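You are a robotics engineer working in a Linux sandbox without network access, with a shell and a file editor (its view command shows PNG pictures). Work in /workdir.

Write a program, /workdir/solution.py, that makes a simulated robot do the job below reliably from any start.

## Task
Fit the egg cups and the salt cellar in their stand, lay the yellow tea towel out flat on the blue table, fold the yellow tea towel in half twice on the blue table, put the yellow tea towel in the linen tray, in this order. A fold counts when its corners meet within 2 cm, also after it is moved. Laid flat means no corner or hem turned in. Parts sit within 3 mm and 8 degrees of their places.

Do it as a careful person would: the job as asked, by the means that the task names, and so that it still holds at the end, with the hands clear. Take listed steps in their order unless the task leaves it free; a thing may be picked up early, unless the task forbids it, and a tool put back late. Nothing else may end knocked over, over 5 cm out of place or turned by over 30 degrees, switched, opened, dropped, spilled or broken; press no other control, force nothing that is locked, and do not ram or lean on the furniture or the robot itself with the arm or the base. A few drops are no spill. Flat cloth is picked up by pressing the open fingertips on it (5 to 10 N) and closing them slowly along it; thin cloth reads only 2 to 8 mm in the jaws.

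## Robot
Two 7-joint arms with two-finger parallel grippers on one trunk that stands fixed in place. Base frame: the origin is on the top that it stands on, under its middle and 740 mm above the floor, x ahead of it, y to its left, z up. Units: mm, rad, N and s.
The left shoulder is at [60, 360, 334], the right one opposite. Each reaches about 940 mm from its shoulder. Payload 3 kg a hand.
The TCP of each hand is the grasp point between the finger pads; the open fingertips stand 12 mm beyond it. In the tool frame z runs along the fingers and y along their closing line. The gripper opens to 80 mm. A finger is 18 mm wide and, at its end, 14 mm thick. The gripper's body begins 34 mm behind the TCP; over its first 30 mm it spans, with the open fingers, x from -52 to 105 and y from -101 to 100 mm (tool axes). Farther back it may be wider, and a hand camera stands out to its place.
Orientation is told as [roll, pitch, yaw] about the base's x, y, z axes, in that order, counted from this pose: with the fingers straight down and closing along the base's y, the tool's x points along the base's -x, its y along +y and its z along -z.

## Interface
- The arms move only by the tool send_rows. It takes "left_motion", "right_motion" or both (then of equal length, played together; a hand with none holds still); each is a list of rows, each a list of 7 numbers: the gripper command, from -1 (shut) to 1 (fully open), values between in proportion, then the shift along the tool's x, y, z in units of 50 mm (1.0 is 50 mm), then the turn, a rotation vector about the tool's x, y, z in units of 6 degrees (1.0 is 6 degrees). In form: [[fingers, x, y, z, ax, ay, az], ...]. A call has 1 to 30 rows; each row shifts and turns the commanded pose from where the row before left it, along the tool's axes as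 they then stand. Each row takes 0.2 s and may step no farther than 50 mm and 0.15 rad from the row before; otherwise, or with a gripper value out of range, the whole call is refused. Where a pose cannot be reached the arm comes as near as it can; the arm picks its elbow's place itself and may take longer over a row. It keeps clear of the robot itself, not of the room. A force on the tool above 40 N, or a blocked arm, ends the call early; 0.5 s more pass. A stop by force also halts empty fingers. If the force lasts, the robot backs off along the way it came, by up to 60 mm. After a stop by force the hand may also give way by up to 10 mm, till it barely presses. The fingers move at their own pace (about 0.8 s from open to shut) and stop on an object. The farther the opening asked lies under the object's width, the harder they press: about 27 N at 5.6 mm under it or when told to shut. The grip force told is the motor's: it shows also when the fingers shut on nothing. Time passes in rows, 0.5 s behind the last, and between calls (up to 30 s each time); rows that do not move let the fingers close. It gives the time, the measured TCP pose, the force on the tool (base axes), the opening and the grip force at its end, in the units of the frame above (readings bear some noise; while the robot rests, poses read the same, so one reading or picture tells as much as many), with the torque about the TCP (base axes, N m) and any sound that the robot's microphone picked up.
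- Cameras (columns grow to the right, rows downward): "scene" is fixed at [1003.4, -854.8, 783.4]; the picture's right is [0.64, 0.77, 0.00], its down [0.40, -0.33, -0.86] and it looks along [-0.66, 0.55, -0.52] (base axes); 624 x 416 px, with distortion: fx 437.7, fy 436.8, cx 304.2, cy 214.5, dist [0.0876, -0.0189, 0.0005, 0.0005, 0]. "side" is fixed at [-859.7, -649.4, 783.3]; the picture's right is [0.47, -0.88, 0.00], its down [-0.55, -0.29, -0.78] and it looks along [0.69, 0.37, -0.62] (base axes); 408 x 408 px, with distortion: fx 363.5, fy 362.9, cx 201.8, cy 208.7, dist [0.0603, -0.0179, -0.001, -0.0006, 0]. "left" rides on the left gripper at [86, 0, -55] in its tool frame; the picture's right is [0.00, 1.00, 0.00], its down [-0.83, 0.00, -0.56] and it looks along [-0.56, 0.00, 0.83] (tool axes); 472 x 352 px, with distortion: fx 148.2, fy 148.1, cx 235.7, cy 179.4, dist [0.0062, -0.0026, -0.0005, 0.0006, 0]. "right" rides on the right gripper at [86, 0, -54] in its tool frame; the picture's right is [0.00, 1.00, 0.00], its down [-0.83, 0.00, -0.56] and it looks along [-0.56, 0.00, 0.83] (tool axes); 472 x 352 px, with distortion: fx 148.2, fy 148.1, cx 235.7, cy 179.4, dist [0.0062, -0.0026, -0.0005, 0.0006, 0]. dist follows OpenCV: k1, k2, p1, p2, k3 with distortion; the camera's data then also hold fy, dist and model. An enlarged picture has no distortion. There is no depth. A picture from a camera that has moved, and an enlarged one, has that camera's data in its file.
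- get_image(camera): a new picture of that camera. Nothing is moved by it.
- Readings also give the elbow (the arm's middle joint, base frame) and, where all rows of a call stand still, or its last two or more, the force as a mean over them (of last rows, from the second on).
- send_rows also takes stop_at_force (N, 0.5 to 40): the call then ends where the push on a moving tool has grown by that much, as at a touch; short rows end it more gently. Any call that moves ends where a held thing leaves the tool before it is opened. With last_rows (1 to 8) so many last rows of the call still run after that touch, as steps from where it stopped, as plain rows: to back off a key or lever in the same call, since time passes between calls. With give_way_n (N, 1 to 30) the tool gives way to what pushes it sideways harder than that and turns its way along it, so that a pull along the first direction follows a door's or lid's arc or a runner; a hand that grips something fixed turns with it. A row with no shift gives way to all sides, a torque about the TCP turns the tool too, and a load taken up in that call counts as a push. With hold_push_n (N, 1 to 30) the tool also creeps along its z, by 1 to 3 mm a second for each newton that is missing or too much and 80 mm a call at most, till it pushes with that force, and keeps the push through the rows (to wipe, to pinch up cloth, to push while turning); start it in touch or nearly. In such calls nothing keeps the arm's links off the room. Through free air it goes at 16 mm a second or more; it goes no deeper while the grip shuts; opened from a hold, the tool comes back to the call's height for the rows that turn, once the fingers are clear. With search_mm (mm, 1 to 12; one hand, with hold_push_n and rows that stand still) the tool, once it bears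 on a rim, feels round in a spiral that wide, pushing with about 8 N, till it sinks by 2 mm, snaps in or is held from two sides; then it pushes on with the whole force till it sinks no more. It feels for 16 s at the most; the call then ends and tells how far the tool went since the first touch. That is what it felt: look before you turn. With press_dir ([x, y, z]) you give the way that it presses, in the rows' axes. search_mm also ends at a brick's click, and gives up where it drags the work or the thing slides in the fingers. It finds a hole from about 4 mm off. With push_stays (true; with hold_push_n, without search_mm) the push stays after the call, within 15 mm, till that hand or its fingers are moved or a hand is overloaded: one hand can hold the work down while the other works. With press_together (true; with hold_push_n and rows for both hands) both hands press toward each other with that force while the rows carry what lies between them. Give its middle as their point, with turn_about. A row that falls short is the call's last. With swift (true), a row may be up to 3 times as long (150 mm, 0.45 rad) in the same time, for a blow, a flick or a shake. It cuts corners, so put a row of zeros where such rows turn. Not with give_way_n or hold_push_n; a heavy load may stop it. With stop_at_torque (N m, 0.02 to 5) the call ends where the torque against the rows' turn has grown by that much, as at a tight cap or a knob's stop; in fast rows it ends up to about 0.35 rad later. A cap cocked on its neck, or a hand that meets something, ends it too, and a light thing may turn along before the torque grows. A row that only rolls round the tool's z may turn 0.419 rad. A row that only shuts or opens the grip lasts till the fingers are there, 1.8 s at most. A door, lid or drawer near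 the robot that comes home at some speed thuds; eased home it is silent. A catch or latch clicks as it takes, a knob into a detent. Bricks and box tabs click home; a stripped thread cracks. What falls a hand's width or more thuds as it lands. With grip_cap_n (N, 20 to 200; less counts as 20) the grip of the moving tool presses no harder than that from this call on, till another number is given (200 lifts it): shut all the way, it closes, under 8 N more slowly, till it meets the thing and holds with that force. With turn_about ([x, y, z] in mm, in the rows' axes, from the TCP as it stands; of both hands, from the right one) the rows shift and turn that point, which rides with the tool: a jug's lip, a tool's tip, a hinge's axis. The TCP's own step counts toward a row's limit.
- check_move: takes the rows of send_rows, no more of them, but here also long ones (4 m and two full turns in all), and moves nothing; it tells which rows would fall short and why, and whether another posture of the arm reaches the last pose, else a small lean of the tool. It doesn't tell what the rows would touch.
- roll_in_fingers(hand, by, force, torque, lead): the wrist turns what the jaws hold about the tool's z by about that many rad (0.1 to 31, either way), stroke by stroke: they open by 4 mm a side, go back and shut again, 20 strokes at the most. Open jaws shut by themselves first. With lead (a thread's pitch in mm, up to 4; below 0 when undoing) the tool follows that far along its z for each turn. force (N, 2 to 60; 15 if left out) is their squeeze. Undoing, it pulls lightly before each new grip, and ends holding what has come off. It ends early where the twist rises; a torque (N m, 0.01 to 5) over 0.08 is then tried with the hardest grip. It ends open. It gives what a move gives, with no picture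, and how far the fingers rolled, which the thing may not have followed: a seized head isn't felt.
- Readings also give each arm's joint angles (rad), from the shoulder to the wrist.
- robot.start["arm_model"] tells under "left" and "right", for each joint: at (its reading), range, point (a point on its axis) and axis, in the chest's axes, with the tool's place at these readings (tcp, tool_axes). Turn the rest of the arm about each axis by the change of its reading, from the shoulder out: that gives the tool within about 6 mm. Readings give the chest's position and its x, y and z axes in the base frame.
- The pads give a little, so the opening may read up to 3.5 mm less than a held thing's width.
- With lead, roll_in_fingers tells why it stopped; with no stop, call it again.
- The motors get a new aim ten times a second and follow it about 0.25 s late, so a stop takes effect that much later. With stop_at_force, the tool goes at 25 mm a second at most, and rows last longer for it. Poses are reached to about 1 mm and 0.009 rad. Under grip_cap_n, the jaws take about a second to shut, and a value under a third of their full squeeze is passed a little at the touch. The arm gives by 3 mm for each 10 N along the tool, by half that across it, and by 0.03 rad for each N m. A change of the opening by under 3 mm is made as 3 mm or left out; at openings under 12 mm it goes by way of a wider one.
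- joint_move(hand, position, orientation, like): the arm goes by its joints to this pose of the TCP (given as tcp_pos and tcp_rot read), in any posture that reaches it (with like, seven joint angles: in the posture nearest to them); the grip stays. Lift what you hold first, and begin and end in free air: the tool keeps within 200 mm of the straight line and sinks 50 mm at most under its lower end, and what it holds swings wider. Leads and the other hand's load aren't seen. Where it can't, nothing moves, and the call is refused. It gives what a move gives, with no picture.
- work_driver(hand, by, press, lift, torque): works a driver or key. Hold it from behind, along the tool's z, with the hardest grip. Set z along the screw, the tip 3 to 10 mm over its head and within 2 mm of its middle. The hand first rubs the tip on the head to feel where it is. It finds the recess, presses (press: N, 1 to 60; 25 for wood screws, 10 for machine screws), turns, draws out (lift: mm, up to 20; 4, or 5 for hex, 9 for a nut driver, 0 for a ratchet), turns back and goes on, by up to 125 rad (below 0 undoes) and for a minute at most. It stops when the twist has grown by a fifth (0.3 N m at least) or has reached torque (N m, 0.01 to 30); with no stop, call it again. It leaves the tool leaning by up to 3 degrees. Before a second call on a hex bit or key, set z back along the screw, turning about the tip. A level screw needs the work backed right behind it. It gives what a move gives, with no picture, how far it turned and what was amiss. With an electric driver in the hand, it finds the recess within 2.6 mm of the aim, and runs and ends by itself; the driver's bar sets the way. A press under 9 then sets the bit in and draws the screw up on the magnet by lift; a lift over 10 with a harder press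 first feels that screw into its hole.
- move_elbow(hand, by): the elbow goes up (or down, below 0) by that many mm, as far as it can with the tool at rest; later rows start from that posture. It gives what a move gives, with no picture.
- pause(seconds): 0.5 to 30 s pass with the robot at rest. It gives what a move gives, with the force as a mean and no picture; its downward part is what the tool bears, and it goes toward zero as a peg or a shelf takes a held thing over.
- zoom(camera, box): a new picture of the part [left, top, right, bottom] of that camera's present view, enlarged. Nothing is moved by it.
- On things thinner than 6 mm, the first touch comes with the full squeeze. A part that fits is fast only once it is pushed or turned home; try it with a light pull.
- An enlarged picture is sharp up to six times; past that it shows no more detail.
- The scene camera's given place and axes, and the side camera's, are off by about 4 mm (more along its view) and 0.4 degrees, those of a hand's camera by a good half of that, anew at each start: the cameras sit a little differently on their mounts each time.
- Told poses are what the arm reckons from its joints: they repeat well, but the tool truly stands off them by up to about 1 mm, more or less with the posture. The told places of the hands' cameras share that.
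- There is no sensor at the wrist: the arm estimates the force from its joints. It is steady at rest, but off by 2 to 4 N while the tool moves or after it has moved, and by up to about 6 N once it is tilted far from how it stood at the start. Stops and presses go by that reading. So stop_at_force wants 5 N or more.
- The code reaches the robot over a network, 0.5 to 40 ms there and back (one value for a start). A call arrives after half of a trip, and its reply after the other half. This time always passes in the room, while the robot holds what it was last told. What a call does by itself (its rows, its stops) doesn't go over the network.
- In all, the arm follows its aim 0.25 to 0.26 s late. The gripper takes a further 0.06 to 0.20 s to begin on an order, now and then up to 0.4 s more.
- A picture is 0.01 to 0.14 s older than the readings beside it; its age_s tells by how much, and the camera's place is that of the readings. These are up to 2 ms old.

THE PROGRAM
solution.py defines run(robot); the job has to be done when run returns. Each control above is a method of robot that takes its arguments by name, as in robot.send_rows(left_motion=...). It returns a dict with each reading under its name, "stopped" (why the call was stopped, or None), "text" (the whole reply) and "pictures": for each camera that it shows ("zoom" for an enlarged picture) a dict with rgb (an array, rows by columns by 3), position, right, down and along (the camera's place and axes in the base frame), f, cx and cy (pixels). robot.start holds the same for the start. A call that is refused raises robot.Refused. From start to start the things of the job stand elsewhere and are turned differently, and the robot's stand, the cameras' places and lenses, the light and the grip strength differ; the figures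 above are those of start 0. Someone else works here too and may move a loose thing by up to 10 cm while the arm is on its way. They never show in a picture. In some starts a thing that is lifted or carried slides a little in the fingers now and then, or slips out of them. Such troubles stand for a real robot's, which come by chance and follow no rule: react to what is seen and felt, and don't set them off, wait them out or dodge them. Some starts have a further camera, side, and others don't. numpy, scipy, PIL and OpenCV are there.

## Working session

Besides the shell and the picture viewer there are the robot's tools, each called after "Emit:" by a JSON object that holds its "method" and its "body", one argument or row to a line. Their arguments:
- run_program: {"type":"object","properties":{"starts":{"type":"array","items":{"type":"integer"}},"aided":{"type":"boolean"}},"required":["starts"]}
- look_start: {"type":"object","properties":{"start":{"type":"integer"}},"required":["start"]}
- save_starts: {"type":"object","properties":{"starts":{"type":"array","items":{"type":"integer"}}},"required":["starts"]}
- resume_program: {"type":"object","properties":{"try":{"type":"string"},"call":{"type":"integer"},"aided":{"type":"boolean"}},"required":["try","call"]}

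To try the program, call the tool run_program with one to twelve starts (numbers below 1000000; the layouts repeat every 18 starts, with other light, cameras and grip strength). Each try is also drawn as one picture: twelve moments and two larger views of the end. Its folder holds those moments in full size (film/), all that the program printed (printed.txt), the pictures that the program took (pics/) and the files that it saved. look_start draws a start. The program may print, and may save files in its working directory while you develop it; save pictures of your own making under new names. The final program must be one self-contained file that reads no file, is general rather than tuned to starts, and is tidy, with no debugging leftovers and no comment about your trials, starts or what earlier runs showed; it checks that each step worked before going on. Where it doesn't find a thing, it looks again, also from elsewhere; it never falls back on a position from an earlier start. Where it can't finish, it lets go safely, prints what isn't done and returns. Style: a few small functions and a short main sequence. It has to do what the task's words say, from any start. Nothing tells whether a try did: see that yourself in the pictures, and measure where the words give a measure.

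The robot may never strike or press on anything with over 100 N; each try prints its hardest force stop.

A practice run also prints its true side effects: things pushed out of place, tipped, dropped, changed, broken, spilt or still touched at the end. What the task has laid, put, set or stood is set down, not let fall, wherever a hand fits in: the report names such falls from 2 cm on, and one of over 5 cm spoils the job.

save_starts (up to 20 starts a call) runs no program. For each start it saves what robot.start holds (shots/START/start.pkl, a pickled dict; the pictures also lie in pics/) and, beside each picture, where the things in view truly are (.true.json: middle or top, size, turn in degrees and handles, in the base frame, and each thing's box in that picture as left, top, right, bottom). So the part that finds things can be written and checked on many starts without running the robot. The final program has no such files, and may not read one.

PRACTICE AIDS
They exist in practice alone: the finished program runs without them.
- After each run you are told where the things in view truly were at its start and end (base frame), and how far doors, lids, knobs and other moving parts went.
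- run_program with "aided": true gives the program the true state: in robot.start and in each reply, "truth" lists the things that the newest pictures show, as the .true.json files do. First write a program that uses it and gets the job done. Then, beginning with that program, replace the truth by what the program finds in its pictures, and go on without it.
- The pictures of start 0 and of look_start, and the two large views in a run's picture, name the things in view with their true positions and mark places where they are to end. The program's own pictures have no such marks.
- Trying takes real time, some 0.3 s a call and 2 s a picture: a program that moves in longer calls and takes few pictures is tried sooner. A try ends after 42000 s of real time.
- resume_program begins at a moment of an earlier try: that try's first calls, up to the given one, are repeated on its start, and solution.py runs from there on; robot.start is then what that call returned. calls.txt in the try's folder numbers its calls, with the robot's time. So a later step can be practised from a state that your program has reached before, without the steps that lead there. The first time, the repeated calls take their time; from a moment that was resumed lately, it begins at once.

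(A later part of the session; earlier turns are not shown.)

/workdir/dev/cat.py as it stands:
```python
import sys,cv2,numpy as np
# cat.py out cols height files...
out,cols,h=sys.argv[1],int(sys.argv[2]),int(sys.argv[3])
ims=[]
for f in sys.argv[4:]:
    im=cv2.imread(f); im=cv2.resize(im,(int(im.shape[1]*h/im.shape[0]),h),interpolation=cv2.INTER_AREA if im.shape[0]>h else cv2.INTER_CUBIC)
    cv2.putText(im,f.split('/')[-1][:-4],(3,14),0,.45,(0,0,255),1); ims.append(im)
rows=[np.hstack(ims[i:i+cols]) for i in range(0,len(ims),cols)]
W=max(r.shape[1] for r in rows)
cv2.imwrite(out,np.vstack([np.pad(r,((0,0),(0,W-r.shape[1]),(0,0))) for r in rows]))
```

```bash
cd /workdir/dev; cat parts/e2_parts.py parts/e3_fit.py
```

```text
# ---------------------------------------------------------------- seeing the cups and the salt cellar

def probe(view, grid, floor, offsets):
    """The colours at points set off from a grid: away from the camera, to its left and up. Also, where all are seen."""
    away = unit(grid - view.position[:2])[..., None, :]
    offsets = np.asarray(offsets, float)
    points = grid[..., None, :] + away * offsets[:, :1] + across(away) * offsets[:, 1:2]
    colour, seen = view.sample(lifted(points, floor + offsets[:, 2]))
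    return colour, seen.all(-1)


def rings(radii, z, angles):
    return np.vstack([lifted(radius * heading(angles), z) for radius in radii])


def cup_score(view, grid, floor):
    """How much each point looks like the place of an egg cup: a white rim that is darker within."""
    colour, seen = probe(view, grid, floor, rings((17.5, 21.5, 26), 52, np.arange(12) * np.pi / 6))
    inner, rim, outer = np.split(colour, 3, axis=-2)
    paler = np.tanh(np.minimum(rim[..., 0] - inner[..., 0], length((rim - outer)[..., :2])) / 0.2)
    return (paler.mean(-1) - paler.std(-1) / 2) * seen * (abs(rim[..., 1:].mean(-2)).max(-1) < 0.4)


def salt_score(view, grid, floor):
    """How much each point looks like the place of the salt cellar: a barrel, bluer than the table, under a metal cap."""
    barrel = [(-14, 0, 33), (-13, 0, 43), (-12, 0, 51), (-10, 7, 48), (-10, -7, 48), (-11, 8, 38), (-11, -8, 38)]
    beside = [(0, v, z) for v in (-19, 19) for z in (22, 32, 42)]
    foot_and_cap = [(-19, 0, 0), (-16, 9, 0), (-16, -9, 0), (-11, 0, 62), (-9, 6, 61), (-9, -6, 61)]
    colour, seen = probe(view, grid, floor, barrel + beside + foot_and_cap)
    around = colour[..., 7:, 1].reshape(*seen.shape, 4, 3).mean(-1).min(-1, keepdims=True)
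    around = np.minimum(around, np.percentile(view.colour[..., 1], 20) + 0.1 + 0.3 * (floor > 0))
    return np.tanh((around - colour[..., :7, 1]).mean(-1) / 0.3) * seen


class Kind:
    """A kind of part: how it is told and how surely, where it is gripped, and the radii of its foot and its hole."""

    def __init__(self, name, score, doubt, height, grip, opening, foot, hole):
        self.name, self.score, self.doubt, self.height, self.grip = name, score, doubt, height, grip
        self.opening, self.foot, self.hole = opening, foot, hole

    def find(self, view, grid, floor):
        """The points of a grid where such a part stands, each with its score; the plainest first."""
        scores = self.score(view, grid, floor)
        found = []
        while scores.max() > 0.45:
            near = length(grid - grid.reshape(-1, 2)[scores.argmax()])
            weights = np.maximum(0, scores - 0.85 * scores.max()) * (near < 15)
            found.append((scores.max(), (grid * weights[..., None]).sum((0, 1)) / weights.sum()))
            scores[near < 46] = 0
        return found

    def balls(self, xy, floor):
        radius = 24.0 if self is CUP else 16.0
        return np.array([(*xy, floor + z, radius) for z in (radius, self.height + 3 - radius)])


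CUP = Kind("an egg cup", cup_score, doubt=4.5, height=52.0, grip=45.0, opening=66.0, foot=16.0, hole=17.5)
SALT = Kind("the salt cellar", salt_score, doubt=7.0, height=70.0, grip=62.0, opening=52.0, foot=12.5, hole=14.0)
STAND_TOP, HOLE_FLOOR = 16.0, 8.0


def round_edge(view, guess, reach, z, radius, spread, weights=None):
    """The middle of a round edge, told from its side toward the camera: by any change, or by these weights of colour."""
    grid = lattice(guess - reach, guess + reach, reach / 24)
    colour, _ = probe(view, grid, z, rings((radius - 0.5, radius + 0.5), 0, np.pi + np.linspace(-spread, spread, 25)))
    change = np.subtract(*np.split(colour, 2, axis=-2))
    scores = np.tanh((length(change[..., :2]) if weights is None else change @ weights) / 0.15).mean(-1)
    return grid.reshape(-1, 2)[ndimage.gaussian_filter(scores, 1).argmax()]


def square(xy, reach, z):
    return lifted(xy + QUARTERS * reach, z)


def holes_of(stand, kind):
    centre, angle = stand
    return centre + turned(QUARTERS * 40 if kind is CUP else np.zeros((1, 2)), angle)


class Part:
    def __init__(self, kind, xy, floor=0.0):
        self.kind, self.xy, self.floor = kind, xy, floor


class Setting:
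    """The stand, the parts that sit in it and those that do not, as far as the views show them."""

    def __init__(self, table, views, salt_seated):
        grid = table.at(lattice((-260, -615), (370, 200), 2.0))
        off_tray = lambda points: inside(table.of(points), *table.tray, TRAY_HALF) < -20
        *self.stand, plain = STAND.find(views, lambda g, _: (inside(table.of(g), 0, 0, TABLE_HALF) > 40) & off_tray(g))
        floor = np.where(inside(grid, *self.stand, STAND.half) > 0, HOLE_FLOOR, 0.0)[..., None]
        parts = [Part(SALT, self.stand[0], HOLE_FLOOR)] if salt_seated else []
        for kind, count in ((CUP, 4), (SALT, 1 - salt_seated)):
            count += len(parts)
            sightings = [(score - length(xy - view.position[:2]) / 3000, xy)
                         for view in views for score, xy in kind.find(view, grid, floor)]
            for _, xy in sorted(sightings, key=lambda sighting: -sighting[0]):
                if len(parts) < count and off_tray(xy) and all(length(xy - p.xy) > 35 for p in parts):
                    seated = length(holes_of(self.stand, kind) - xy).min() < kind.doubt + 4
                    parts.append(Part(kind, xy, HOLE_FLOOR if seated else STAND_TOP * (inside(xy, *self.stand, STAND.half) > 0)))
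        self.seated = [p for p in parts if p.floor == HOLE_FLOOR]
        self.loose = [p for p in parts if p.floor != HOLE_FLOOR]
        self.whole = plain > 0.3 and len(parts) == 5

    def things(self, but=None):
        return [p.kind.balls(p.xy, p.floor) for p in self.loose + self.seated if p is not but]

    def free_holes(self, kind):
        return [hole for hole in holes_of(self.stand, kind) if all(length(hole - p.xy) > 25 for p in self.seated)]


def survey_parts(rig, table, first, salt_seated=False):
    """Looks at the parts from more and more sides, till all are found. Only a close look tells if the salt sits well."""
    rest(rig, table, "left")
    foot = table.of(SHOULDER["right"])
    way = angle_of(np.array([100.0, -200.0]) - foot)
    field = lifted(table.at([(x, y) for x in (-150, 380) for y in (-600, 0)]))
    views = []
    for turn in np.roll((0.0, -0.9, 1.2, 0.5, -0.45), first):
        if hover(rig, table, "right", foot + 310 * heading(way + turn), 380, way + turn + np.pi):
            views.append(look(rig, "right", field))
            setting = Setting(table, views, salt_seated)
            if setting.whole:
                return setting
    if not views:
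        raise Trouble("the right arm cannot get over the parts")
    return Setting(table, views + fixed_views(rig, field), salt_seated)


# ---------------------------------------------------------------- fitting the parts in their stand

PITCHES = np.array([0.0, 0.2, -0.2, 0.4, -0.4, 0.6, -0.6, 0.8, -0.8, -1.0])
FITTING_PITCHES = 4
NEAREST_HOLE = 160.0
SURVEYS = 10


class Reach:
    """A way for a hand to come down on a point: its pose there, its posture above, and what that costs."""

    def __init__(self, hand, low, joints, cost):
        self.hand, self.low, self.joints, self.cost = hand, low, joints, cost

    def approach(self, rig, table):
        rest(rig, table, OTHER[self.hand])
        if not travel(rig, table, self.hand, self.joints):
            return False
        self.low[3] = wrap(self.low[3], rig.aim[self.hand][3])
        return rig.can({self.hand: [self.low]})


def backed(low):
    """A pose above another, from which the fingers point at it."""
    return shifted(low, dz=80.0) - np.concatenate([85 * axes_of(low)[..., :2, 2], 0 * low[..., 2:]], -1)


def reaches(rig, table, hand, xy, z, things, slant=False, pitches=PITCHES):
    """For each pitch of the hand, the best way to come down on a point: straight down or, slanting, along the fingers."""
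    low = np.array([pitched(xy, z, yaw, pitch) for pitch in pitches for yaw in YAWS])
    ways = np.stack([backed(low), low] if slant else [shifted(low, dz=80.0), low, backed(low)], 1)
    joints, costs = Space(table, hand, rest_posture(table, OTHER[hand]), things).best_postures(ways)
    costs = costs + np.nan_to_num(abs(joints[:, 6] - joints_of(rig, hand)[6])) + 15 * np.repeat(abs(pitches), len(YAWS))
    best = costs.reshape(len(pitches), -1).argmin(1) + np.arange(len(pitches)) * len(YAWS)
    return [Reach(hand, low[k], joints[k], costs[k]) for k in best]


def free_spot(table, setting, part):
    """A bare place on the table that both hands reach with ease."""
    grid = lattice((100, -200), (320, 200), 10.0).reshape(-1, 2)
    others = [p.xy for p in setting.loose + setting.seated if p is not part] + [*holes_of(setting.stand, CUP)]
    room = np.minimum(length(grid[:, None] - table.of(others)).min(1), 30 - inside(grid, *table.tray, TRAY_HALF))
    return table.at(grid[np.argmin(length(grid - [200, -50]) + 5 * np.maximum(0, 130 - room))])


def choose_reaches(rig, table, setting, part, hole):
    """Ways to take a part and bring it to a hole or, if that is too awkward, to a free spot. The best come first."""
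    kind, things, spot = part.kind, setting.things(part), free_spot(table, setting, part)
    options = []
    for hand in HANDS:
        idle = 8 * (length(joints_of(rig, hand) - rest_posture(table, hand)) < 0.2)
        takes = reaches(rig, table, hand, part.xy, part.floor + kind.grip, things, slant=True)
        if hole is not None:
            puts = reaches(rig, table, hand, hole, HOLE_FLOOR + kind.grip, things, pitches=PITCHES[:FITTING_PITCHES])
            options += [(take.cost + put.cost + idle, take, put, True) for take, put in zip(takes, puts)]
        if length(spot - part.xy) > 40:
            puts = reaches(rig, table, hand, spot, kind.grip, things)
            options += [(take.cost + put.cost + idle + 40, take, put, False) for take, put in zip(takes, puts)]
    return [option[1:] for option in sorted(options, key=lambda option: option[0]) if option[0] < 160]


def look_closely(rig, hand, part, reach):
    """Where a part stands, if it is still within that reach of where it was seen."""
    view = look(rig, hand, square(part.xy, reach + 45, 30))
    found = part.kind.find(view, lattice(part.xy - reach, part.xy + reach, 0.6), part.floor)
    if not found:
        raise Trouble(f"{part.kind.name} is no longer where it was")
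    return found[0][1]


def take_part(rig, part, reach):
    hand, low, high = reach.hand, reach.low, rig.aim[reach.hand]
    low[:2] = part.xy = look_closely(rig, hand, part, 28.0)
    rig.opening[hand] = part.kind.opening
    rig.go({hand: [shifted(low, *(-45 * axes_of(low)[:, 2]))]}, step=16.0)
    if rig.move({hand: [low]}, stop_at_force=10.0):
        raise Trouble(f"the fingers met something on their way to {part.kind.name}")
    rig.grip([hand], 0.0)
    rig.go({hand: [shifted(low, dz=14), high]}, step=24.0)
    check_part(rig, hand)


def check_part(rig, hand):
    if rig.width(hand) < 15 or not rig.holds(hand):
        raise Trouble("the part is not in the fingers")


def release_part(rig, hand, kind):
    """Opens the fingers and takes them up along their own line."""
    low = rig.aim[hand] = rig.measured(hand)
    rig.grip([hand], min(rig.width(hand) + 12, kind.opening))
    rig.go({hand: [shifted(low, dz=24), backed(low)]}, step=24.0)


def set_down(rig, hand, kind, low):
    """Lowers a part till it stands on whatever is under it."""
    rig.move({hand: [shifted(low, dz=14)]}, step=24.0, stop_at_force=12.0)
    rig.move({hand: [shifted(low, dz=-1)]}, step=3.0, stop_at_force=6.0)
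    release_part(rig, hand, kind)


def refit_stand(rig, hand, setting):
    view = look(rig, hand, square(setting.stand[0], 90, STAND_TOP))
    centre, angle, plain = STAND.fit([view], *setting.stand)
    if plain < 0.25 or length(centre - setting.stand[0]) > 18:
        raise Trouble("the stand is no longer where it was")
    setting.stand = centre, angle
    return view


def nearest(points, xy):
    return points[np.argmin(length(points - xy))]


def seat_part(rig, setting, kind, reach):
    """Brings the foot of the part over its hole, by seeing the two together, and lowers it in."""
    hand, low, hang = reach.hand, reach.low, kind.grip
    view = refit_stand(rig, hand, setting)
    hole = round_edge(view, nearest(holes_of(setting.stand, kind), low[:2]), 6.0, STAND_TOP, kind.hole, 2.2, [-1.0, 0.0, 0.0])
    tcp = rig.measured(hand)
    offset = round_edge(look(rig, hand, square(tcp[:2], 30, tcp[2] - hang)), tcp[:2], 8.0, tcp[2] - hang, kind.foot, 1.3) - tcp[:2]
    for attempt in range(4):
        rig.go({hand: [np.r_[hole - offset, STAND_TOP + hang + 10, low[3:]]]}, step=20.0)
        check_part(rig, hand)
        hole = round_edge(look(rig, hand, square(hole, 30, STAND_TOP)), hole, 3.0, STAND_TOP, kind.hole, 1.2, [-1.0, 0.0, 0.0])
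        aim = np.r_[hole - offset + 1.2 * (attempt > 0) * heading(low[3] + 2.1 * attempt), STAND_TOP + hang + 3, low[3:]]
        rig.go({hand: [aim]}, step=4.0)
        rig.aim[hand] = rig.measured(hand)
        rig.move({hand: [aim, shifted(aim, dz=HOLE_FLOOR - STAND_TOP - 3.5)]}, step=2.0, stop_at_force=6.0)
        sunk = rig.measured(hand)[2] - hang < HOLE_FLOOR + 3
        if sunk:
            break
    release_part(rig, hand, kind)
    refit_stand(rig, hand, setting)
    part = Part(kind, nearest(holes_of(setting.stand, kind), hole), HOLE_FLOOR)
    seen = part.xy if sunk else look_closely(rig, hand, part, 14.0)
    if length(seen - part.xy) < kind.doubt:
        setting.seated.append(part)
    else:
        setting.loose.insert(0, Part(kind, seen, STAND_TOP - 3))


def move_part(rig, table, setting, part, hole):
    """Takes a part to a hole or, with none or if it cannot go there directly, to a free spot."""
    for take, put, direct in choose_reaches(rig, table, setting, part, hole)[:8]:
        space = Space(table, take.hand, rest_posture(table, OTHER[take.hand]))
        if space.way(take.joints, put.joints) and take.approach(rig, table):
            break
    else:
        raise Trouble(f"no arm can get at {part.kind.name}")
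    hand, kind = take.hand, part.kind
    take_part(rig, part, take)
    try:
        if not put.approach(rig, table):
            raise Trouble(f"the arm cannot bring {kind.name} to its place")
        check_part(rig, hand)
        if direct:
            setting.loose.remove(part)
            return seat_part(rig, setting, kind, put)
    except Trouble:
        if rig.holds(hand) and take.approach(rig, table):
            set_down(rig, hand, kind, take.low)
        raise
    set_down(rig, hand, kind, put.low)
    part.xy, part.floor = put.low[:2], 0.0


def ease_stand(rig, table, setting):
    """Draws the stand a little away from an arm's foot, if its holes are too near that for any hand."""
    centre, angle = setting.stand
    foot = nearest(np.array([SHOULDER[h][:2] for h in HANDS]), centre)
    way = unit(centre - foot)
    shift = min(NEAREST_HOLE - length(holes_of(setting.stand, CUP) - foot).min(), 42 - table.eased)
    if shift < 8 or setting.seated:
        return
    for part in setting.loose:
        if inside(part.xy, centre + shift * way, angle, STAND.half) > -(35 if part.kind is CUP else 75):
            move_part(rig, table, setting, part, None)
    point = centre + 42 * heading(wrap(angle, angle_of(way), np.pi / 2))
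    options = [r for h in HANDS for r in reaches(rig, table, h, point, STAND_TOP + 13, setting.things(), pitches=PITCHES[:1])]
    reach = next((r for r in sorted(options, key=lambda r: r.cost) if r.cost < 160 and r.approach(rig, table)), None)
    if reach:
        hand = reach.hand
        refit_stand(rig, hand, setting)
        rig.opening[hand] = 0.0
        rig.go({hand: [shifted(reach.low, dz=3)]}, step=16.0)
        rig.press([hand], 3.0)
        rig.move({hand: [shifted(rig.aim[hand], *shift * way)]}, step=4.0)
        drawn = (rig.measured(hand) - reach.low)[:2]
        rig.rise([hand], 110, step=24.0)
        rig.grip([hand], CUP.opening)
        setting.stand, table.eased = (centre + drawn, angle), table.eased + length(drawn)
        refit_stand(rig, hand, setting)


def fill_stand(rig, table):
    """Fits all the parts, the cups first and beginning with the holes nearest to the right arm's foot."""
    setting = survey_parts(rig, table, 0)
    for attempt in range(1, SURVEYS):
        try:
            ease_stand(rig, table, setting)
            for _ in range(10):
                if not setting.loose:
                    break
                part = min(setting.loose, key=lambda p: (-p.floor, p.kind is SALT, length(p.xy - setting.stand[0])))
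                hole = nearest(np.array(setting.free_holes(part.kind)), part.xy if part.floor else SHOULDER["right"][:2])
                move_part(rig, table, setting, part, hole)
        except Trouble as trouble:
            print("Looking again, because", trouble)
            for hand in HANDS:
                if rig.aim[hand][2] < 120:
                    release_part(rig, hand, CUP)
        setting = survey_parts(rig, table, attempt // 2, any(p.kind is SALT for p in setting.seated))
        if len(setting.seated) == 5:
            table.stand, table.obstacles = setting.stand, np.vstack([table.obstacles, *setting.things()])
            return
    raise Trouble("not all the parts sit in their stand")
```

```bash
cd /workdir/dev; cat t28.py; cat e41.py e30.py; cat clothdev.py; cat devlib.py
```

```text
exec(''.join(open('parts/'+f).read() for f in sorted(__import__('os').listdir('parts'))))
import util
np.set_printoptions(precision=2,suppress=True,linewidth=200)
TS={'A':Table((210,-100),0),'B':Table((290,134),-np.pi/4),'C':Table((290,205),-np.pi/4)}
for L in range(18):
    k='A' if L in(2,4,6,8,11,13,16,17) else 'B' if L in(0,5,7,15) else 'C'
    t=next(t for t in util.truth(L) if t['name']=='egg cup stand'); print(k,TS[k].of(t['centre']).round().astype(int),end=' ')
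print()
for k,T in TS.items():
    sp=Space(T,'right',rest_posture(T,'left'))
    for y,z,yaw,lean in [(-140,17,90,(-.8,0)),(-140,17,270,(-.8,0)),(-70,100,0,(-.7,0)),(-70,100,180,(-.7,0)),(25,150,0,(-.6,0)),(25,150,180,(-.6,0)),(180,20,-90,(-.45,.1)),(180,20,90,(-.45,.1)),(160,20,-90,(-.6,.2)),(160,20,90,(-.6,.2)),(90,-10,90,(-.8,0)),(90,-10,90,(-.75,.2))]:
        p=pose(T.at((392 if z>0 else 420,y)),z,np.radians(yaw)+T.angle,np.array(lean)@T.axes)
        j,c=sp.best_postures(p[None,None]); print(k,y,z,yaw,lean,j[0],'%.0f'%c[0])
def print(*a): rep('P#%d'%Dev.n,*a)
_fs=fill_stand
def fill_stand(rig,T):
    try: _fs(rig,T)
    except Trouble as e: rep('PARTS FAILED'); T.stand=true_stand(); rest(rig,T,'left')
SURVEYS=4
def pat(rig,T,p):
    h='right'; path=[T.pose(h,p.corners[2]+turned(unit((1.,-.5)),p.turn)*o,15,np.pi/2) for o in(-48,-20,-10)]
    for q,z in zip(path,(17,14,9.5)): q[2]=tip_drop(q)+z
    rig.opening[h]=0.; rig.go({h:[T.pose(h,T.of(path[0]),100,np.pi/2)]}); rig.go({h:path[:1]},step=22.); rig.move({h:path[1:]},step=7.); rig.press([h],1.2); rig.rise([h],35); rig.opening[h]=40.; lift(rig,T,[h],130)
def stack(): c=tc(); c=c[np.argsort(c[:,2])]; return 'G%d x%s y%s z%s'%(max(eval(gaps())),S(c[:,0]-c[0,0]),S(c[:,1]-c[0,1]),S(c[:,2]))
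_fo2=fold_once
def fold_once(rig,T,p):
    Dev.trace=1
    try: return _fo2(rig,T,p)
    except Trouble: Dev.trace=0; raise
_fa2=fold_again
def fold_again(rig,T,p):
    try: p=_fa2(rig,T,p)
    except Trouble: Dev.trace=0; raise
    finally: rep('F2',stack())
    if START%2: pat(rig,T,p); p=survey(rig,T); rep('PAT',stack()); close_ups(rig,T,'corner')
    return p
watch('load_tray',lambda *a: (setattr(Dev,'trace',0),rep('LD',stack())))
class Enough(BaseException): pass
_c3=Rig.call
def capped(self,name,**k):
    if Dev.n==CAP: rep('CAP'); Dev.n+=1; raise KeyError('cap')
    return _c3(self,name,**k)
Rig.call=capped; CAP=950
ROUNDS=4
watch('towel_in_tray',lambda r,rig,T: rep('intray',len(r),int((inside(r,*T.tray,TRAY_HALF)<4).sum()) if len(r) else 0))
watch('empty_tray'); watch('check_tray',lambda r,rig,T: (close_ups(rig,T,'corner'),rep('CHECK',gaps())))
_run=run
@guarded
def run(robot):
    _run(robot); rig=Rig(robot); snap(rig,'end',Dev.table.tray[0],0,220); tell('END',gaps(),'t',int(Dev.time))
_dc=Rig.call
def dc(self,name,**k):
    r=_dc(self,name,**k); Dev.time=r.get('t',getattr(Dev,'time',0)); return r
Rig.call=dc
def true_tray(T):
    if 'linen tray inside' not in Dev.truth: return np.r_[T.tray]
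    t=Dev.truth['linen tray inside'][0]; return np.r_[T.of(t['top']),wrap(np.radians(t["yaw"])-T.angle+np.pi/2,T.tray[1] if T.tray else 0.7,np.pi)]
def sizes(p): c=p.corners; return S([length(c[i]-c[i-1]) for i in range(4)])
def w_survey(p,rig,T,hands=HANDS,*a,**k):
    c=tc()
    if len(hands)<2: return
    if p.area>.8*TOWEL.prod():
        k=[np.argmin(length(c[:,:2]-x)) for x in p.corners]; log('corners',S(c))
        rep('F#%d'%Dev.n,'z'+S(c[k,2]),'off'+S(length(c[k,:2]-p.corners)),'tip'+S(length(p.tips-p.corners)),'m%d'%p.misfit(TOWEL),'FLAT'*bool(p.is_flat()))
    else: rep('sv#%d'%Dev.n,'A%.2f'%(p.area/TOWEL.prod()),*([sizes(p),'m%d'%min(p.misfit(TOWEL/2),p.misfit(ONCE_FOLDED))] if 'fold' in Dev.tag or 'load' in Dev.tag else []))
watch('survey',w_survey)
watch('pinch',lambda r,rig,T,spots,*a,**k: rep('p'+Dev.tag.replace('pinch_','')[:3],*['%s%s/%d'%(h[0],rig.width(h),rig.state[h+'_grip_force']) if rig.width(h)>1.2 else h[0]+'X' for h in spots]))
watch('stretch',lambda r,*a: rep('span',int(r)))
_pt=pinch_tip
def pinch_tip(rig,T,h,p,tip,*a):
    log('tip',S(tip)); rep('e%d a%d'%(length(tc()[:,:2]-tip).min(),np.degrees(p.angles[length(p.edge-tip).argmin()]))); return _pt(rig,T,h,p,tip,*a)
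watch('pinch_tip'); watch('press_corners',lambda r,*a: r and rep('ramp')); watch('lay_out',lambda r,rig,T,i: rep('in' if i else 'out'))
watch('see_tray',lambda r,rig,T: log('tray',S(np.r_[T.tray]*[1,1,57.3]),'err',F1((np.r_[T.tray]-true_tray(T))*[1,1,57.3])))
watch('slide_tray',lambda r,rig,T,*a: rep('tray #%d'%Dev.n,S(true_tray(T)*[1,1,57.3])))
watch('check_cameras',lambda r,rig,T: rep('cam',*[F1(rig.camera_error[h]) for h in HANDS]))
def w_pm(rig,T,p):
    c=tc()[:,:2]; m=[(c[i]+c[i-1])/2 for i in range(4)]; log('mid err',F1(nearest(np.array(m),p.near)-p.near),F1(nearest(np.array(m),p.far)-p.far)); return _pm(rig,T,p)
_pm=pinch_middle; pinch_middle=w_pm
def close_ups(rig,T,tag):
    old=Dev.tag; Dev.tag=tag; c=tc()
    m=c.mean(0)[:2]; h=min(HANDS,key=lambda h: length(T.of(rig.aim[h])-m))
    if rig.aim[h][2]>200: look(rig,h,square(T.at(m),50,8))
    Dev.tag=old
_fo=fold_once
def fold_once(rig,T,p):
    try: return _fo(rig,T,p)
    finally: rep('FOLD1',S(sorted(eval(gaps()))[:2])); log(S(tc()))
_fa=fold_again
def fold_again(rig,T,p):
    try: return _fa(rig,T,p)
    finally: close_ups(rig,T,'corner')
def w_lh(rig,T,drop,end):
    if drop<200: snap(rig,'ruck',(260,28),0,220)
    return _lh(rig,T,drop,end)
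_lh=lay_hanging; lay_hanging=w_lh
watch('load_tray',lambda r,rig,T,p: (snap(rig,'loaded',T.tray[0],0,220),0))
for n in 'fetch_towel hold_corners hold_long_edge pinch_corners pinch_middle pinch_fold lay_hanging grip_edge fold_once fold_again drop_towel'.split(): watch(n)
watch('flatten',lambda r,rig,*a: snap(rig,'flat'))
_ft=find_table
def find_table(rig): Dev.table=_ft(rig); return Dev.table

# ======================= development only
import os, time, builtins, traceback, pickle
np.set_printoptions(precision=1, suppress=True, linewidth=200, formatter={'float': lambda v: '%.1f' % v, 'int': lambda v: '%d' % v})
def log(*a):
    with open('log.txt', 'a') as f: builtins.print(*a, file=f)
def rep(*a):
    log('REP',*a)
    with open('rep.txt','a') as f: builtins.print(*a,file=f)
def S(a): return str(np.round(np.asarray(a,float)).astype(int).tolist()).replace(' ','')
try: START = int(os.getcwd().split('start')[-1])
except Exception: START = 0
VAR = START // 18
class Dev:
    truth = {}; n = 0; t0 = time.time(); k = 0; tag = ''; table = None; cams = {}
def note_truth(r):
    for name in {t['name'] for t in r.get('truth') or []}:
        Dev.truth[name] = [t for t in r['truth'] if t['name'] == name]
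_call = Rig.call
def dev_call(self, name, **k):
    t = time.time(); r = _call(self, name, **k); note_truth(r); Dev.n += 1
    if name == 'check_move':
        if 'short' in r['text']: log('#%d' % Dev.n, 'check', r['text'][:260].replace('\n', ' | '))
    elif name in ('zoom','get_image'):
        p=next(iter(r['pictures'].values())) if name=='get_image' else r['pictures']['zoom']; Dev.k+=1; f='s%02d_%s_%s'%(Dev.k,Dev.tag,k['camera'][0])
        cv2.imwrite(f+'.png',np.ascontiguousarray(p['rgb'][:,:,::-1])); log('#%d'%Dev.n,f)
        pickle.dump(({a:b for a,b in p.items() if a!='rgb'},{a:b for a,b in self.state.items() if a not in('pictures','truth')},dict(Dev.truth)),open(f+'.pkl','wb'))
    elif 'left_tcp_pos' in r:
        hs = [h for h in HANDS if h + '_motion' in k or k.get('hand') == h] or list(HANDS); T=Dev.table
        def P(h):
            m=self.measured(h); return np.r_[T.of(m),m[2],np.degrees(m[3]-T.angle),np.degrees(m[4:]@T.axes.T)] if T else np.r_[m[:3],np.degrees(m[3:])]
        log('#%d' % Dev.n, name[:9], 't', r['t'], *['%s %s F%s w%s/%s q%s e%s' % (h[0], P(h), S(r[h + '_wrist_force']), r[h + '_width'], r[h + '_grip_force'], str([round(v, 2) for v in r[h + '_joint angles']]).replace(' ', ''), S(r[h + '_elbow'])) for h in hs],
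            (r['stopped'] or '')[:90], *[(a, r[a]) for a in r if name!='move_elbow' and any(w in a for w in('reach','short','sound','heard'))])
        if r['stopped'] and 'its limit' in r['stopped']: rep('!%s #%d'%(r['stopped'].split(' at ')[1][:5],Dev.n),Dev.tag)
    return r
Rig.call = dev_call
def snap(rig, tag, xy=(190,100), z=0, r=380, cam='scene'):
    old=Dev.tag; Dev.tag=tag
    if cam not in Dev.cams: Dev.cams[cam] = rig.robot.start['pictures'].get(cam) or rig.call('get_image', camera=cam)['pictures'][cam]
    p = Dev.cams[cam]; d = np.r_[Dev.table.at(xy),z] - p['position']; z = d @ p['along']; u = p['f'] * (d @ p['right']) / z + p['cx']; v = p['f'] * (d @ p['down']) / z + p['cy']; w = p['f'] * r / z
    H, W = p['rgb'].shape[:2]; w=min(w,W/2); u=np.clip(u,w,W-w); v=np.clip(v,w*H/W,H-w*H/W)
    rig.call('zoom', camera=cam, box=[float(u - w), float(v - w * H / W), float(u + w), float(v + w * H / W)]); Dev.tag=old
def guarded(f):
    def run(robot):
        note_truth(robot.start)
        try: f(robot)
        except Exception as e:
            log(traceback.format_exc()); rep('EXC #%d'%Dev.n, repr(e)[:150], [x.name for x in traceback.extract_tb(e.__traceback__)][2:])
        log('REAL', int(time.time() - Dev.t0))
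    return run
def true_table():
    t=Dev.truth['blue table'][0]; Dev.table=Table(t['top'][:2],wrap(np.radians(t['yaw'])+np.pi/2)); return Dev.table
def tw(): return Dev.truth['yellow tea towel'][0]
def tc(): c=np.array(tw()['own_corners']); return np.c_[Dev.table.of(c),c[:,2]]
def tell(tag,*more):
    if 'yellow tea towel' not in Dev.truth: return rep(tag,*more)
    c=tc(); rep(tag,'#%d'%Dev.n,tw()['lies_open'],'top',int(tw()['top_z']),S([length(c[i]-c[i-1]) for i in range(4)]),*more); log('corners',S(c))
def gaps(): c=tc(); return S([length(c[i]-c[j]) for i,j in((0,3),(1,2),(0,1),(2,3),(0,2),(1,3))])
def watch(name,after=None):
    f=globals()[name]
    def g(*a,**k):
        old=Dev.tag; Dev.tag=name if name not in('survey','towel_on_table','pinch','stretch') else old; log('>>',name)
        try: r=f(*a,**k)
        finally: Dev.tag=old
        if after: after(r,*a,**k)
        return r
    globals()[name]=g
```

```bash
cd /workdir/dev; cat cupdev.py trace.py resume.py; cat mock.py m1.py | head -150
```

```text
def truth_of(kind): return np.array([t['centre'] for t in Dev.truth['banded egg cup' if kind is CUP else 'blue salt cellar']])
def true_stand(): t=Dev.truth['egg cup stand'][0]; return np.array(t['centre'][:2]),np.radians(t['yaw'])
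def perr(kind,xy): P=truth_of(kind)[:,:2]; return (nearest(P,xy)-xy)
def F1(a): return str(np.round(np.asarray(a,float),1).tolist()).replace(' ','')
def w_sp(st,rig,T,*a):
    rep('survey #%d t%d'%(Dev.n,rig.state['t']),st.whole,'stand',S(st.stand[0]-true_stand()[0]),'seated',len(st.seated),'loose',*['%s%d'%('c' if p.kind is CUP else 's',length(perr(p.kind,p.xy))) for p in st.loose])
watch('survey_parts',w_sp)
watch('look_closely',lambda r,rig,h,p,reach: log('close',F1(perr(p.kind,r)),F1(r-p.xy)))
watch('take_part',lambda r,rig,p,re: log('took',re.hand,'cost',int(re.cost),'w',rig.width(re.hand)))
watch('round_edge',lambda r,v,g,reach,z,rad,*a: log('edge',rad,F1(r-g),'true',F1(nearest(holes_of(true_stand(),CUP if rad>15 else SALT),r)-r if z==STAND_TOP else perr(CUP if rad>15 else SALT,r))))
watch('refit_stand',lambda r,rig,h,st: log('refit',F1(st.stand[0]-true_stand()[0]),F1(np.degrees(wrap(st.stand[1]-true_stand()[1],0,np.pi/2)))))
def w_seat(r,rig,st,kind,re):
    P=truth_of(kind); k=np.argmin(length(P[:,:2]-re.low[:2])); rep('seat #%d'%Dev.n,re.hand[0],'p%.1f'%length(re.low[4:]),len(st.seated),'off %.0f z%d'%(length(holes_of(true_stand(),kind)-P[k,:2]).min(),P[k,2]))
watch('seat_part',w_seat)
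watch('set_down',lambda r,rig,h,kind,low: rep('set_down #%d'%Dev.n,h[0],S(Dev.table.of(low))))
watch('ease_stand',lambda r,rig,T,st: log("eased",T.eased))
watch('move_part'); watch('choose_reaches',lambda r,*a: log('options',[(t.hand[0],round(length(t.low[4:]),1),int(t.cost),int(p.cost),d) for t,p,d in r[:8]]))
watch('travel',lambda r,*a: r or log('NO WAY'))
def print(*a): rep('P#%d'%Dev.n,*a)
_c2=Rig.call
def traced(self,name,**k):
    r=_c2(self,name,**k)
    if getattr(Dev,'trace',0) and name=='send_rows': log('   C',S(tc()))
    return r
Rig.call=traced
def variant():
    try:
        f='/workdir/dev/var.txt'; v=open(f).read().split('\n'); open(f,'w').write('\n'.join(v[1:])); rep('VAR',v[0]); return eval('dict(%s)'%v[0])
    except Exception as e: rep('novar',repr(e)); return {}
def resumed(robot):
    rig=Rig(robot); L=START%18
    T=Dev.table=Table((210,-100),0) if L in(2,4,6,8,11,13,16,17) else Table((290,134),-np.pi/4) if L in(0,5,7,15) else Table((290,205),-np.pi/4)
    P=robot.start.setdefault('pictures',{})
    for c in('scene','left','right'):
        if c not in P: P[c]=rig.call('get_image',camera=c)['pictures'][c]
    r=true_tray(T) if 'linen tray inside' in Dev.truth else TRAY_ASIDE; T.tray=(r[:2],r[2]); T.stand=true_stand(); rig.opening={h:0. if rig.state[h+'_grip_force']>5 else rig.width(h) for h in HANDS}
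    return rig,T
import sys,os,shutil,pickle,numpy as np,cv2
sys.path.insert(0,'/workdir/dev'); import util
from scipy.spatial.transform import Rotation as R
i=int(sys.argv[1]); d='/tmp/mock_start%d'%i; shutil.rmtree(d,ignore_errors=True); os.makedirs(d); os.chdir(d)
G={}; exec(compile(open('/workdir/solution.py').read(),'solution.py','exec'),G)
class Robot:
    class Refused(Exception): pass
    def __init__(s):
        s.start=util.load(i%18); s.truth=s.start['truth']=util.truth(i%18); s.st={k:v for k,v in s.start.items() if k not in('pictures','arm_model')}; s.st['text']=''; s.st['stopped']=None
        t=[x for x in s.truth if x['name']=='blue table'][0]; s.T=G['Table'](t['top'][:2],G['wrap'](np.radians(t['yaw'])+np.pi/2)); s.worst=0
    def ax(s,h): return R.from_euler('xyz',s.st[h+'_tcp_rot']).as_matrix()@G['DOWN']
    def put(s,h,p,A):
        s.st[h+'_tcp_pos']=list(p); s.st[h+'_tcp_rot']=list(R.from_matrix(A@G['DOWN']).as_euler('xyz'))
        lean=G['unit'](A[:2,2])*np.arctan2(np.hypot(*A[:2,2]),-A[2,2]); tw=G['axes_of'](G['pose']((0,0),0,0,lean)).T@A; P=np.r_[p,np.arctan2(tw[0,1],tw[0,0]),lean]
        Q=G['postures'](h,P,np.linspace(-3.6,2.05,400)); Q=Q[((Q>G['JOINT_LOW'])&(Q<G['JOINT_HIGH'])).all(1)]
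        if not len(Q): print('UNREACHABLE',G['Dev'].n,G['Dev'].tag,h,s.T.of(p).round(),P[2:].round(2)); return
        q=Q[np.argmin(((Q-s.st[h+'_joint angles'])**2).sum(1)+.02*Q[:,2]**2)]; s.st[h+'_joint angles']=list(q); s.st[h+'_elbow']=list(G['arm_balls'](h,q)[5:7,:3].mean(0))
    def send_rows(s,**k):
        n=0
        for j in range(30):
            for h in G['HANDS']:
                rows=k.get(h+'_motion',[]); assert len(rows)<=30; n=max(n,len(rows))
                if j<len(rows):
                    r=rows[j]; A=s.ax(h); assert np.linalg.norm(r[1:4])<=1.0001 and np.linalg.norm(r[4:])*np.radians(6)<=.1501 and abs(r[0])<=1,r
                    s.put(h,s.st[h+'_tcp_pos']+A@r[1:4]*50,A@R.from_rotvec(np.array(r[4:])*np.radians(6)).as_matrix()); s.st[h+'_width']=max(2.5,(r[0]+1)*40); s.st[h+'_grip_force']=25.*(r[0]==-1)
            if j<n:
                g=G['gap'](*[G['arm_balls'](h,s.st[h+'_joint angles']) for h in G['HANDS']]); m=min(G['gap'](G['arm_balls'](h,s.st[h+'_joint angles']),G['MAST_BALLS']) for h in G['HANDS'])
                if min(g,m)<10 and j%3==0: print('CLOSE',G['Dev'].n,G['Dev'].tag,int(g),int(m))
        s.st['t']=round(s.st['t']+.2*n+.5,1); return dict(s.st)
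    def joint_move(s,hand,position,orientation,like=None):
        s.st[hand+"_joint angles"]=like
        s.put(hand,np.array(position),R.from_euler("xyz",orientation).as_matrix()@G["DOWN"]); s.st[hand+"_joint angles"]=like; return dict(s.st)
    def move_elbow(s,**k): return dict(s.st)
    pause=move_elbow
    def check_move(s,**k): return {'text':'ok'}
    def zoom(s,camera,box): return {'pictures':{'zoom':s.get_image(camera)['pictures'][camera]},'truth':s.truth}
    def get_image(s,camera):
        p=dict(s.start['pictures'][camera])
        if camera in G['HANDS']:
            A=s.ax(camera); p['position']=s.st[camera+'_tcp_pos']+A@G['CAMERA_PLACE']; p['right'],p['down'],p['along']=G['CAMERA_AXES']@A.T
            x,y=np.meshgrid((np.arange(472)-p['cx'])/p['f'],(np.arange(352)-p['cy'])/p['f']); ray=x[...,None]*p['right']+y[...,None]*p['down']+p['along']
            X=s.T.of(p['position']-ray*p['position'][2]/np.minimum(ray[...,2:],-1e-3)); im=np.zeros((352,472,3),np.uint8); im[:]=(130,150,170); im[X[...,1]<-640]=(220,170,120)
            im[(abs(X-[190,100])<[175,252]).all(-1)|(abs(X-[0,-800])<[70,100]).all(-1)]=(230,200,70); p['rgb']=im
        return {'pictures':{camera:p},'truth':s.truth}
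r=Robot(); G['run'](r); print('t',r.st['t']); os.system('tail -%s rep.txt; grep -A25 Traceback log.txt'%(sys.argv[2] if len(sys.argv)>2 else 5))
def see_tray(rig,T): hover(rig,T,'left',np.maximum(T.tray[0],(120,0)),350,-np.pi/2)
def P(c,s):
    g=lattice((-160,-330),(374,560),2.); return Patch(g,inside(g,np.array(c),0,np.array(s)/2)>0,np.zeros(g.shape[:2]+(3,)))
@guarded
def run(robot):
    global towel_on_table
    rig=Rig(robot); T=find_table(rig); T.stand=true_stand(); home=np.r_[T.tray]; rep(S(home*[1,1,57.3])); rest(rig,T,'left')
    slide_tray(rig,T,TRAY_ASIDE); towel_on_table=lambda *a: P((190,100),(350,505)); p=survey(rig,T)
    if VAR:
        globals()["towel_in"]=lambda *a: p; globals()["stretch"]=lambda rig,T,m: m
        rest(rig,T,'left'); fetch_towel(rig,T); survey(rig,T); hold_long_edge(rig,T,hold_corners(rig,T,p,(1,.25))); lay_out(rig,T,True); survey(rig,T)
        pinch_corners(rig,T,p,True); lay_out(rig,T,False); pinch_corners(rig,T,survey(rig,T),False); lay_out(rig,T,True); survey(rig,T)
    check_cameras(rig,T); p.tips=p.tips+9; press_corners(rig,T,p); p.tips=p.tips-9; survey(rig,T)
    towel_on_table=lambda *a: P((263,28),(222,350)); p=fold_once(rig,T,p)
    Rig.width=lambda s,h: 4. if s.state[h+"_width"]<3 else s.state[h+"_width"]
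    towel_on_table=lambda *a: P((283,100),(175,252)); p=fold_again(rig,T,p)
    load_tray(rig,T,p); slide_tray(rig,T,(160.,280.,home[2]),home); rest(rig,T,'left')
```

```bash
cd /workdir/dev; cat fallen.py t33.py t31.py ld.py mon.sh; for s in 147 149 151 152 155; do echo == $s; head -12 ../runs/051_start$s/rep.txt; done; echo; head -14 ../runs/065_start174/rep.txt
```

```text
class Hull:
    """Where in space the colour of a kind of part shows in all the views, for finding one that lies on its side."""

    def __init__(self, kind, views):
        self.kind, self.views = kind, views
        self.bare = [np.percentile(view.colour[..., 1], 20) for view in views]

    def filled(self, points, tint):
        shares, counts = 1.0, 0
        for view, bare in zip(self.views, self.bare):
            colour, seen = view.sample(points)
            share = np.clip(np.minimum(colour[..., 1] - bare - tint[0], tint[1] + bare - colour[..., 1]) / 0.16 + 0.5, 0, 1)
            shares, counts = np.minimum(shares, np.where(seen, share, 1.0)), counts + seen
        return shares * (counts > 1)

    def scores(self, poses):
        """How well it fits in poses: its middle, the heading from its foot to its top, and the rise of that."""
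        turn, rise = poses[:, 3], poses[:, 4]
        axis = lifted(heading(turn) * np.cos(rise)[:, None], np.sin(rise))
        side = lifted(across(heading(turn)))
        frames = np.stack([side, np.cross(axis, side), axis], 1)
        def mean(local, tint=self.kind.tint):
            return self.filled(poses[:, None, :3] + (local - [0, 0, self.kind.height / 2]) @ frames, tint).mean(-1)
        angles = np.arange(6) * np.pi / 3
        inner = np.vstack([rings([r - 5], z, angles) for z, r in self.kind.outline])
        outer = np.vstack([rings([r + 6], z, angles) for z, r in self.kind.outline] + [rings([8], z, angles) for z in (-7, self.kind.outline[-1][0] + 11)])
        score = mean(inner) - mean(outer)
        return score + 0.15 * (mean(rings([3], 65, angles), CAP_TINT) - 1) if self.kind is SALT else score

    def refine(self, guess):
        scale = np.array([4.0, 4.0, 4.0, 0.2, 0.15])
        best = optimize.minimize(lambda v: -self.scores((v * scale)[None])[0], guess / scale, method="Nelder-Mead",
                                 options={"initial_simplex": guess / scale + np.eye(6, 5), "xatol": 0.1, "fatol": 0.005})
        return -best.fun, best.x * scale

    def find(self, grid):
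        """The poses in which such a part lies, with their scores"""
        points = grid[self.filled(grid, self.kind.tint) > 0.5]
        if not len(points): return []
        kinds = [(turn, self.kind.rise) for turn in YAWS]
        poses = np.array([(*point, *way) for point in points for way in kinds])
        scores = np.concatenate([self.scores(part) for part in np.array_split(poses, len(poses) // 20000 + 1)])
        found = []
        while scores.max() > 0.3:
            best = poses[scores.argmax()]
            found.append(self.refine(best)+(scores.max(),))
            scores[length(poses[:, :2] - best[:2]) < 40] = 0
        return found
CUP.outline=((3,16),(11,9),(22,14),(31,19.5),(39,22)); CUP.tint=(.25,.85); CUP.rise=.12
SALT.outline=((4,12.5),(16,14),(29,14.5),(42,14),(54,12)); SALT.tint=(-3,-.2); SALT.rise=-.08
CAP_TINT=(.08,.6)
from ld import *
import re,time
exec(open('fallen.py').read())
for r in ('051_start147','051_start149','051_start151','051_start152','051_start155','065_start174','065_start171','065_start172','065_start176'):
    R=f'/workdir/runs/{r}/'; L=open(R+'log.txt').read(); L=L[L.index('P#'):].split('PARTS')[0]
    fs=re.findall(r'^#\d+ (s\d+_survey_parts_r)$',L,re.M); V=[]
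    for f in fs:
        v,st,tr=loadv(R+f+'.png')
        if all(length(v.position-w.position)>60 for w in V): V.append(v); TR=tr
        if len(V)==3: break
    T=tab({t['name']:[t] for t in __import__('util').truth(int(r[-3:])%18)}); print('==',r,len(V))
    for kind,n in((CUP,'banded egg cup'),(SALT,'blue salt cellar')):
        t0=time.time(); H=Hull(kind,V); g=T.at(lattice((-260,-615),(370,200),5.)); g=lifted(g,(19 if kind is CUP else 14)+16*(inside(g,np.array(TR['egg cup stand'][0]['centre'][:2]),np.radians(TR['egg cup stand'][0]['yaw']),STAND.half)>0))
        for s,p,s0 in H.find(g)[:4]:
            t=min(TR[n],key=lambda t:length(np.array(t['centre'])-p[:3])); print('  ',n[-4:],'%.2f %.2f'%(s,s0),'err',(p[:3]-t['centre']).round().astype(int),'turn %d rise %d'%tuple(np.degrees(p[3:])),'true tilt',t.get('tilt'),'yaw',t['yaw'])
    print('   bare',np.round(H.bare,2),'%.1fs'%(time.time()-t0))
from ld import *
import sys,glob,re,pickle,util
for s in sys.argv[2:]:
    R=f'/workdir/runs/{sys.argv[1]}_start{s}/'; T=tab({t['name']:[t] for t in util.truth(int(s)%18)}); last=None; print('==',s)
    for m in re.finditer(r'^#(\d+) (s\d+_\S*)$|^REP (P#.*|PARTS.*|seat.*|set_down.*|survey.*|!.*)$',open(R+'log.txt').read(),re.M):
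        if m[3]:
            print('  ',m[3][:90].replace('Looking again, because ',''))
            if m[3].startswith('PARTS'): break
            continue
        tr=pickle.load(open(R+m[2]+'.pkl','rb'))[2]
        P=[('%s%d,%d,%d'%(n[0] if n[1]!='l' else 's',*T.of(t['centre']),t['centre'][2]),np.array(t['centre'])) for n in('egg cup stand','banded egg cup','blue salt cellar') for t in tr.get(n,[])]
        new=[n for n,p in P if last is None or min(length(p-q) for _,q in last)>6]; last=P if last is None else last+P
        if new: print(m[1],m[2][4:14],*new)
        if 'tray' in m[2]: break
import glob,pickle,json,sys
for _f in sorted(glob.glob('/workdir/dev/parts/*.py')): exec(compile(open(_f).read(),_f,'exec'))
np.set_printoptions(precision=2,suppress=True,linewidth=200)
def tile(ims,cols,out='/workdir/dev/v.png'):
    H=max(i.shape[0] for i in ims); W=max(i.shape[1] for i in ims); ims=[np.pad(i if i.ndim==3 else np.dstack([i]*3),((0,H-i.shape[0]+2),(0,W-i.shape[1]+2),(0,0))) for i in ims]
    ims+=[ims[0]*0]*(-len(ims)%cols); cv2.imwrite(out,np.vstack([np.hstack(ims[i:i+cols]) for i in range(0,len(ims),cols)])[:,:,::-1].astype(np.uint8))
def rgb_of(c):
    l,w,y=np.moveaxis(c,-1,0); g=l+y/3; r=l-y/6+w/2; b=l-y/6-w/2
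    return np.clip(np.exp(np.dstack([r,g,b]))-6,0,255).astype(np.uint8)
def tab(tr): t=tr['blue table'][0]; return Table(t['top'][:2],wrap(np.radians(t['yaw'])+np.pi/2))
def loadv(f):
    p,st,tr=pickle.load(open(f[:-4]+'.pkl','rb'))
    if 'rgb' not in p: p['rgb']=cv2.imread(f[:-4]+'.png')[:,:,::-1].copy()
    return View(p,st,{'l':'left','r':'right'}.get(f[-5],'right' if 'heap' in f else None)),st,tr
#!/bin/bash
# mon.sh cols height files... : montage, or a blank picture
rm -f /workdir/dev/v.png; c=$1; h=$2; shift 2; F=$(ls "$@" 2>/dev/null); [ -n "$F" ] && python3 /workdir/dev/cat.py /workdir/dev/v.png $c $h $F
== 147
survey #3 t9 True stand [-1,-4] seated 0 loose c2 c1 c2 c1 s3
P#17 Looking again, because the stand is no longer where it was
survey #20 t45 True stand [1,-3] seated 0 loose c2 c2 c2 c2 s3
seat #41 l p0.0 1 off 1 z34
seat #74 l p0.2 2 off 1 z34
seat #97 l p0.4 3 off 2 z34
seat #118 l p0.2 4 off 1 z34
P#126 Looking again, because the part is not in the fingers
survey #131 t183 True stand [1,-3] seated 4 loose s290
P#140 Looking again, because the part is not in the fingers
survey #145 t219 True stand [1,-3] seated 4 loose s289
P#153 Looking again, because the part is not in the fingers
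== 149
survey #3 t10 True stand [3,-2] seated 0 loose c2 c2 c1 c3 s1
seat #37 l p0.2 1 off 1 z34
P#47 Looking again, because the part is not in the fingers
survey #64 t108 True stand [2,-2] seated 1 loose c4 c3 c43 s1
P#68 Looking again, because an egg cup is no longer where it was
survey #85 t185 True stand [1,-2] seated 1 loose c4 c3 c43 s1
P#89 Looking again, because an egg cup is no longer where it was
survey #106 t265 True stand [1,-2] seated 1 loose c4 c3 c43 s1
P#110 Looking again, because an egg cup is no longer where it was
survey #126 t341 True stand [1,-1] seated 1 loose c4 c3 c43 s1
P#132 Looking again, because an egg cup is no longer where it was
survey #148 t420 True stand [1,-2] seated 1 loose c4 c3 c43 s1
== 151
survey #3 t10 True stand [-2,-2] seated 0 loose c1 c0 c1 c1 s1
seat #38 l p0.2 1 off 1 z34
seat #58 l p0.4 2 off 1 z34
P#66 Looking again, because the part is not in the fingers
survey #83 t128 False stand [-1,-1] seated 2 loose c1 s1
seat #104 l p0.4 3 off 1 z34
seat #125 l p0.0 4 off 1 z43
survey #142 t238 False stand [-1,-1] seated 4 loose
survey #158 t292 False stand [-1,-1] seated 4 loose
survey #172 t340 False stand [-1,-1] seated 4 loose
survey #188 t393 False stand [-1,-1] seated 4 loose
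survey #202 t441 False stand [-1,-1] seated 4 loose
== 152
survey #5 t13 True stand [6,-1] seated 0 loose c8 c6 c4 c9 s4
seat #26 r p0.2 1 off 1 z34
seat #46 r p0.2 2 off 1 z34
seat #67 r p0.0 3 off 0 z34
seat #88 r p0.0 4 off 1 z34
seat #109 r p0.2 4 off 0 z43
P#133 Looking again, because the part is not in the fingers
survey #137 t157 True stand [1,2] seated 4 loose s19
P#144 Looking again, because the part is not in the fingers
survey #148 t174 True stand [3,2] seated 4 loose s20
P#155 Looking again, because the part is not in the fingers
survey #159 t197 True stand [3,2] seated 4 loose s20
== 155
survey #3 t9 True stand [-1,-1] seated 0 loose c2 c2 c1 c3 s3
P#12 Looking again, because the part is not in the fingers
survey #24 t51 False stand [-1,0] seated 0 loose c2 c1 c0 s2
seat #57 r p0.4 0 off 27 z42
P#88 Looking again, because an egg cup is no longer where it was
survey #100 t161 False stand [-1,1] seated 0 loose c0 c1 s345
P#107 Looking again, because the part is not in the fingers
survey #119 t217 False stand [-1,1] seated 0 loose c0 c1 s346
P#126 Looking again, because the part is not in the fingers
survey #138 t275 False stand [-1,1] seated 0 loose c0 c1 s345
P#145 Looking again, because the part is not in the fingers
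survey #157 t332 False stand [-1,1] seated 0 loose c1 c0 c54 s345

survey #3 t10 True stand [0,1] seated 0 loose c3 c4 c4 c3 s1
set_down #18 l [200,-50]
seat #50 l p0.2 1 off 2 z34
seat #70 l p0.0 2 off 1 z34
seat #91 l p0.4 3 off 1 z34
P#98 Looking again, because the part is not in the fingers
survey #114 t176 False stand [3,2] seated 3 loose s1
seat #134 l p0.0 4 off 1 z43
survey #150 t261 False stand [2,2] seated 4 loose
survey #165 t311 False stand [2,2] seated 4 loose
PARTS FAILED
tray #180 [177,510,0]
!53 N  #198 fetch_towel
pfet r3.1/5
```

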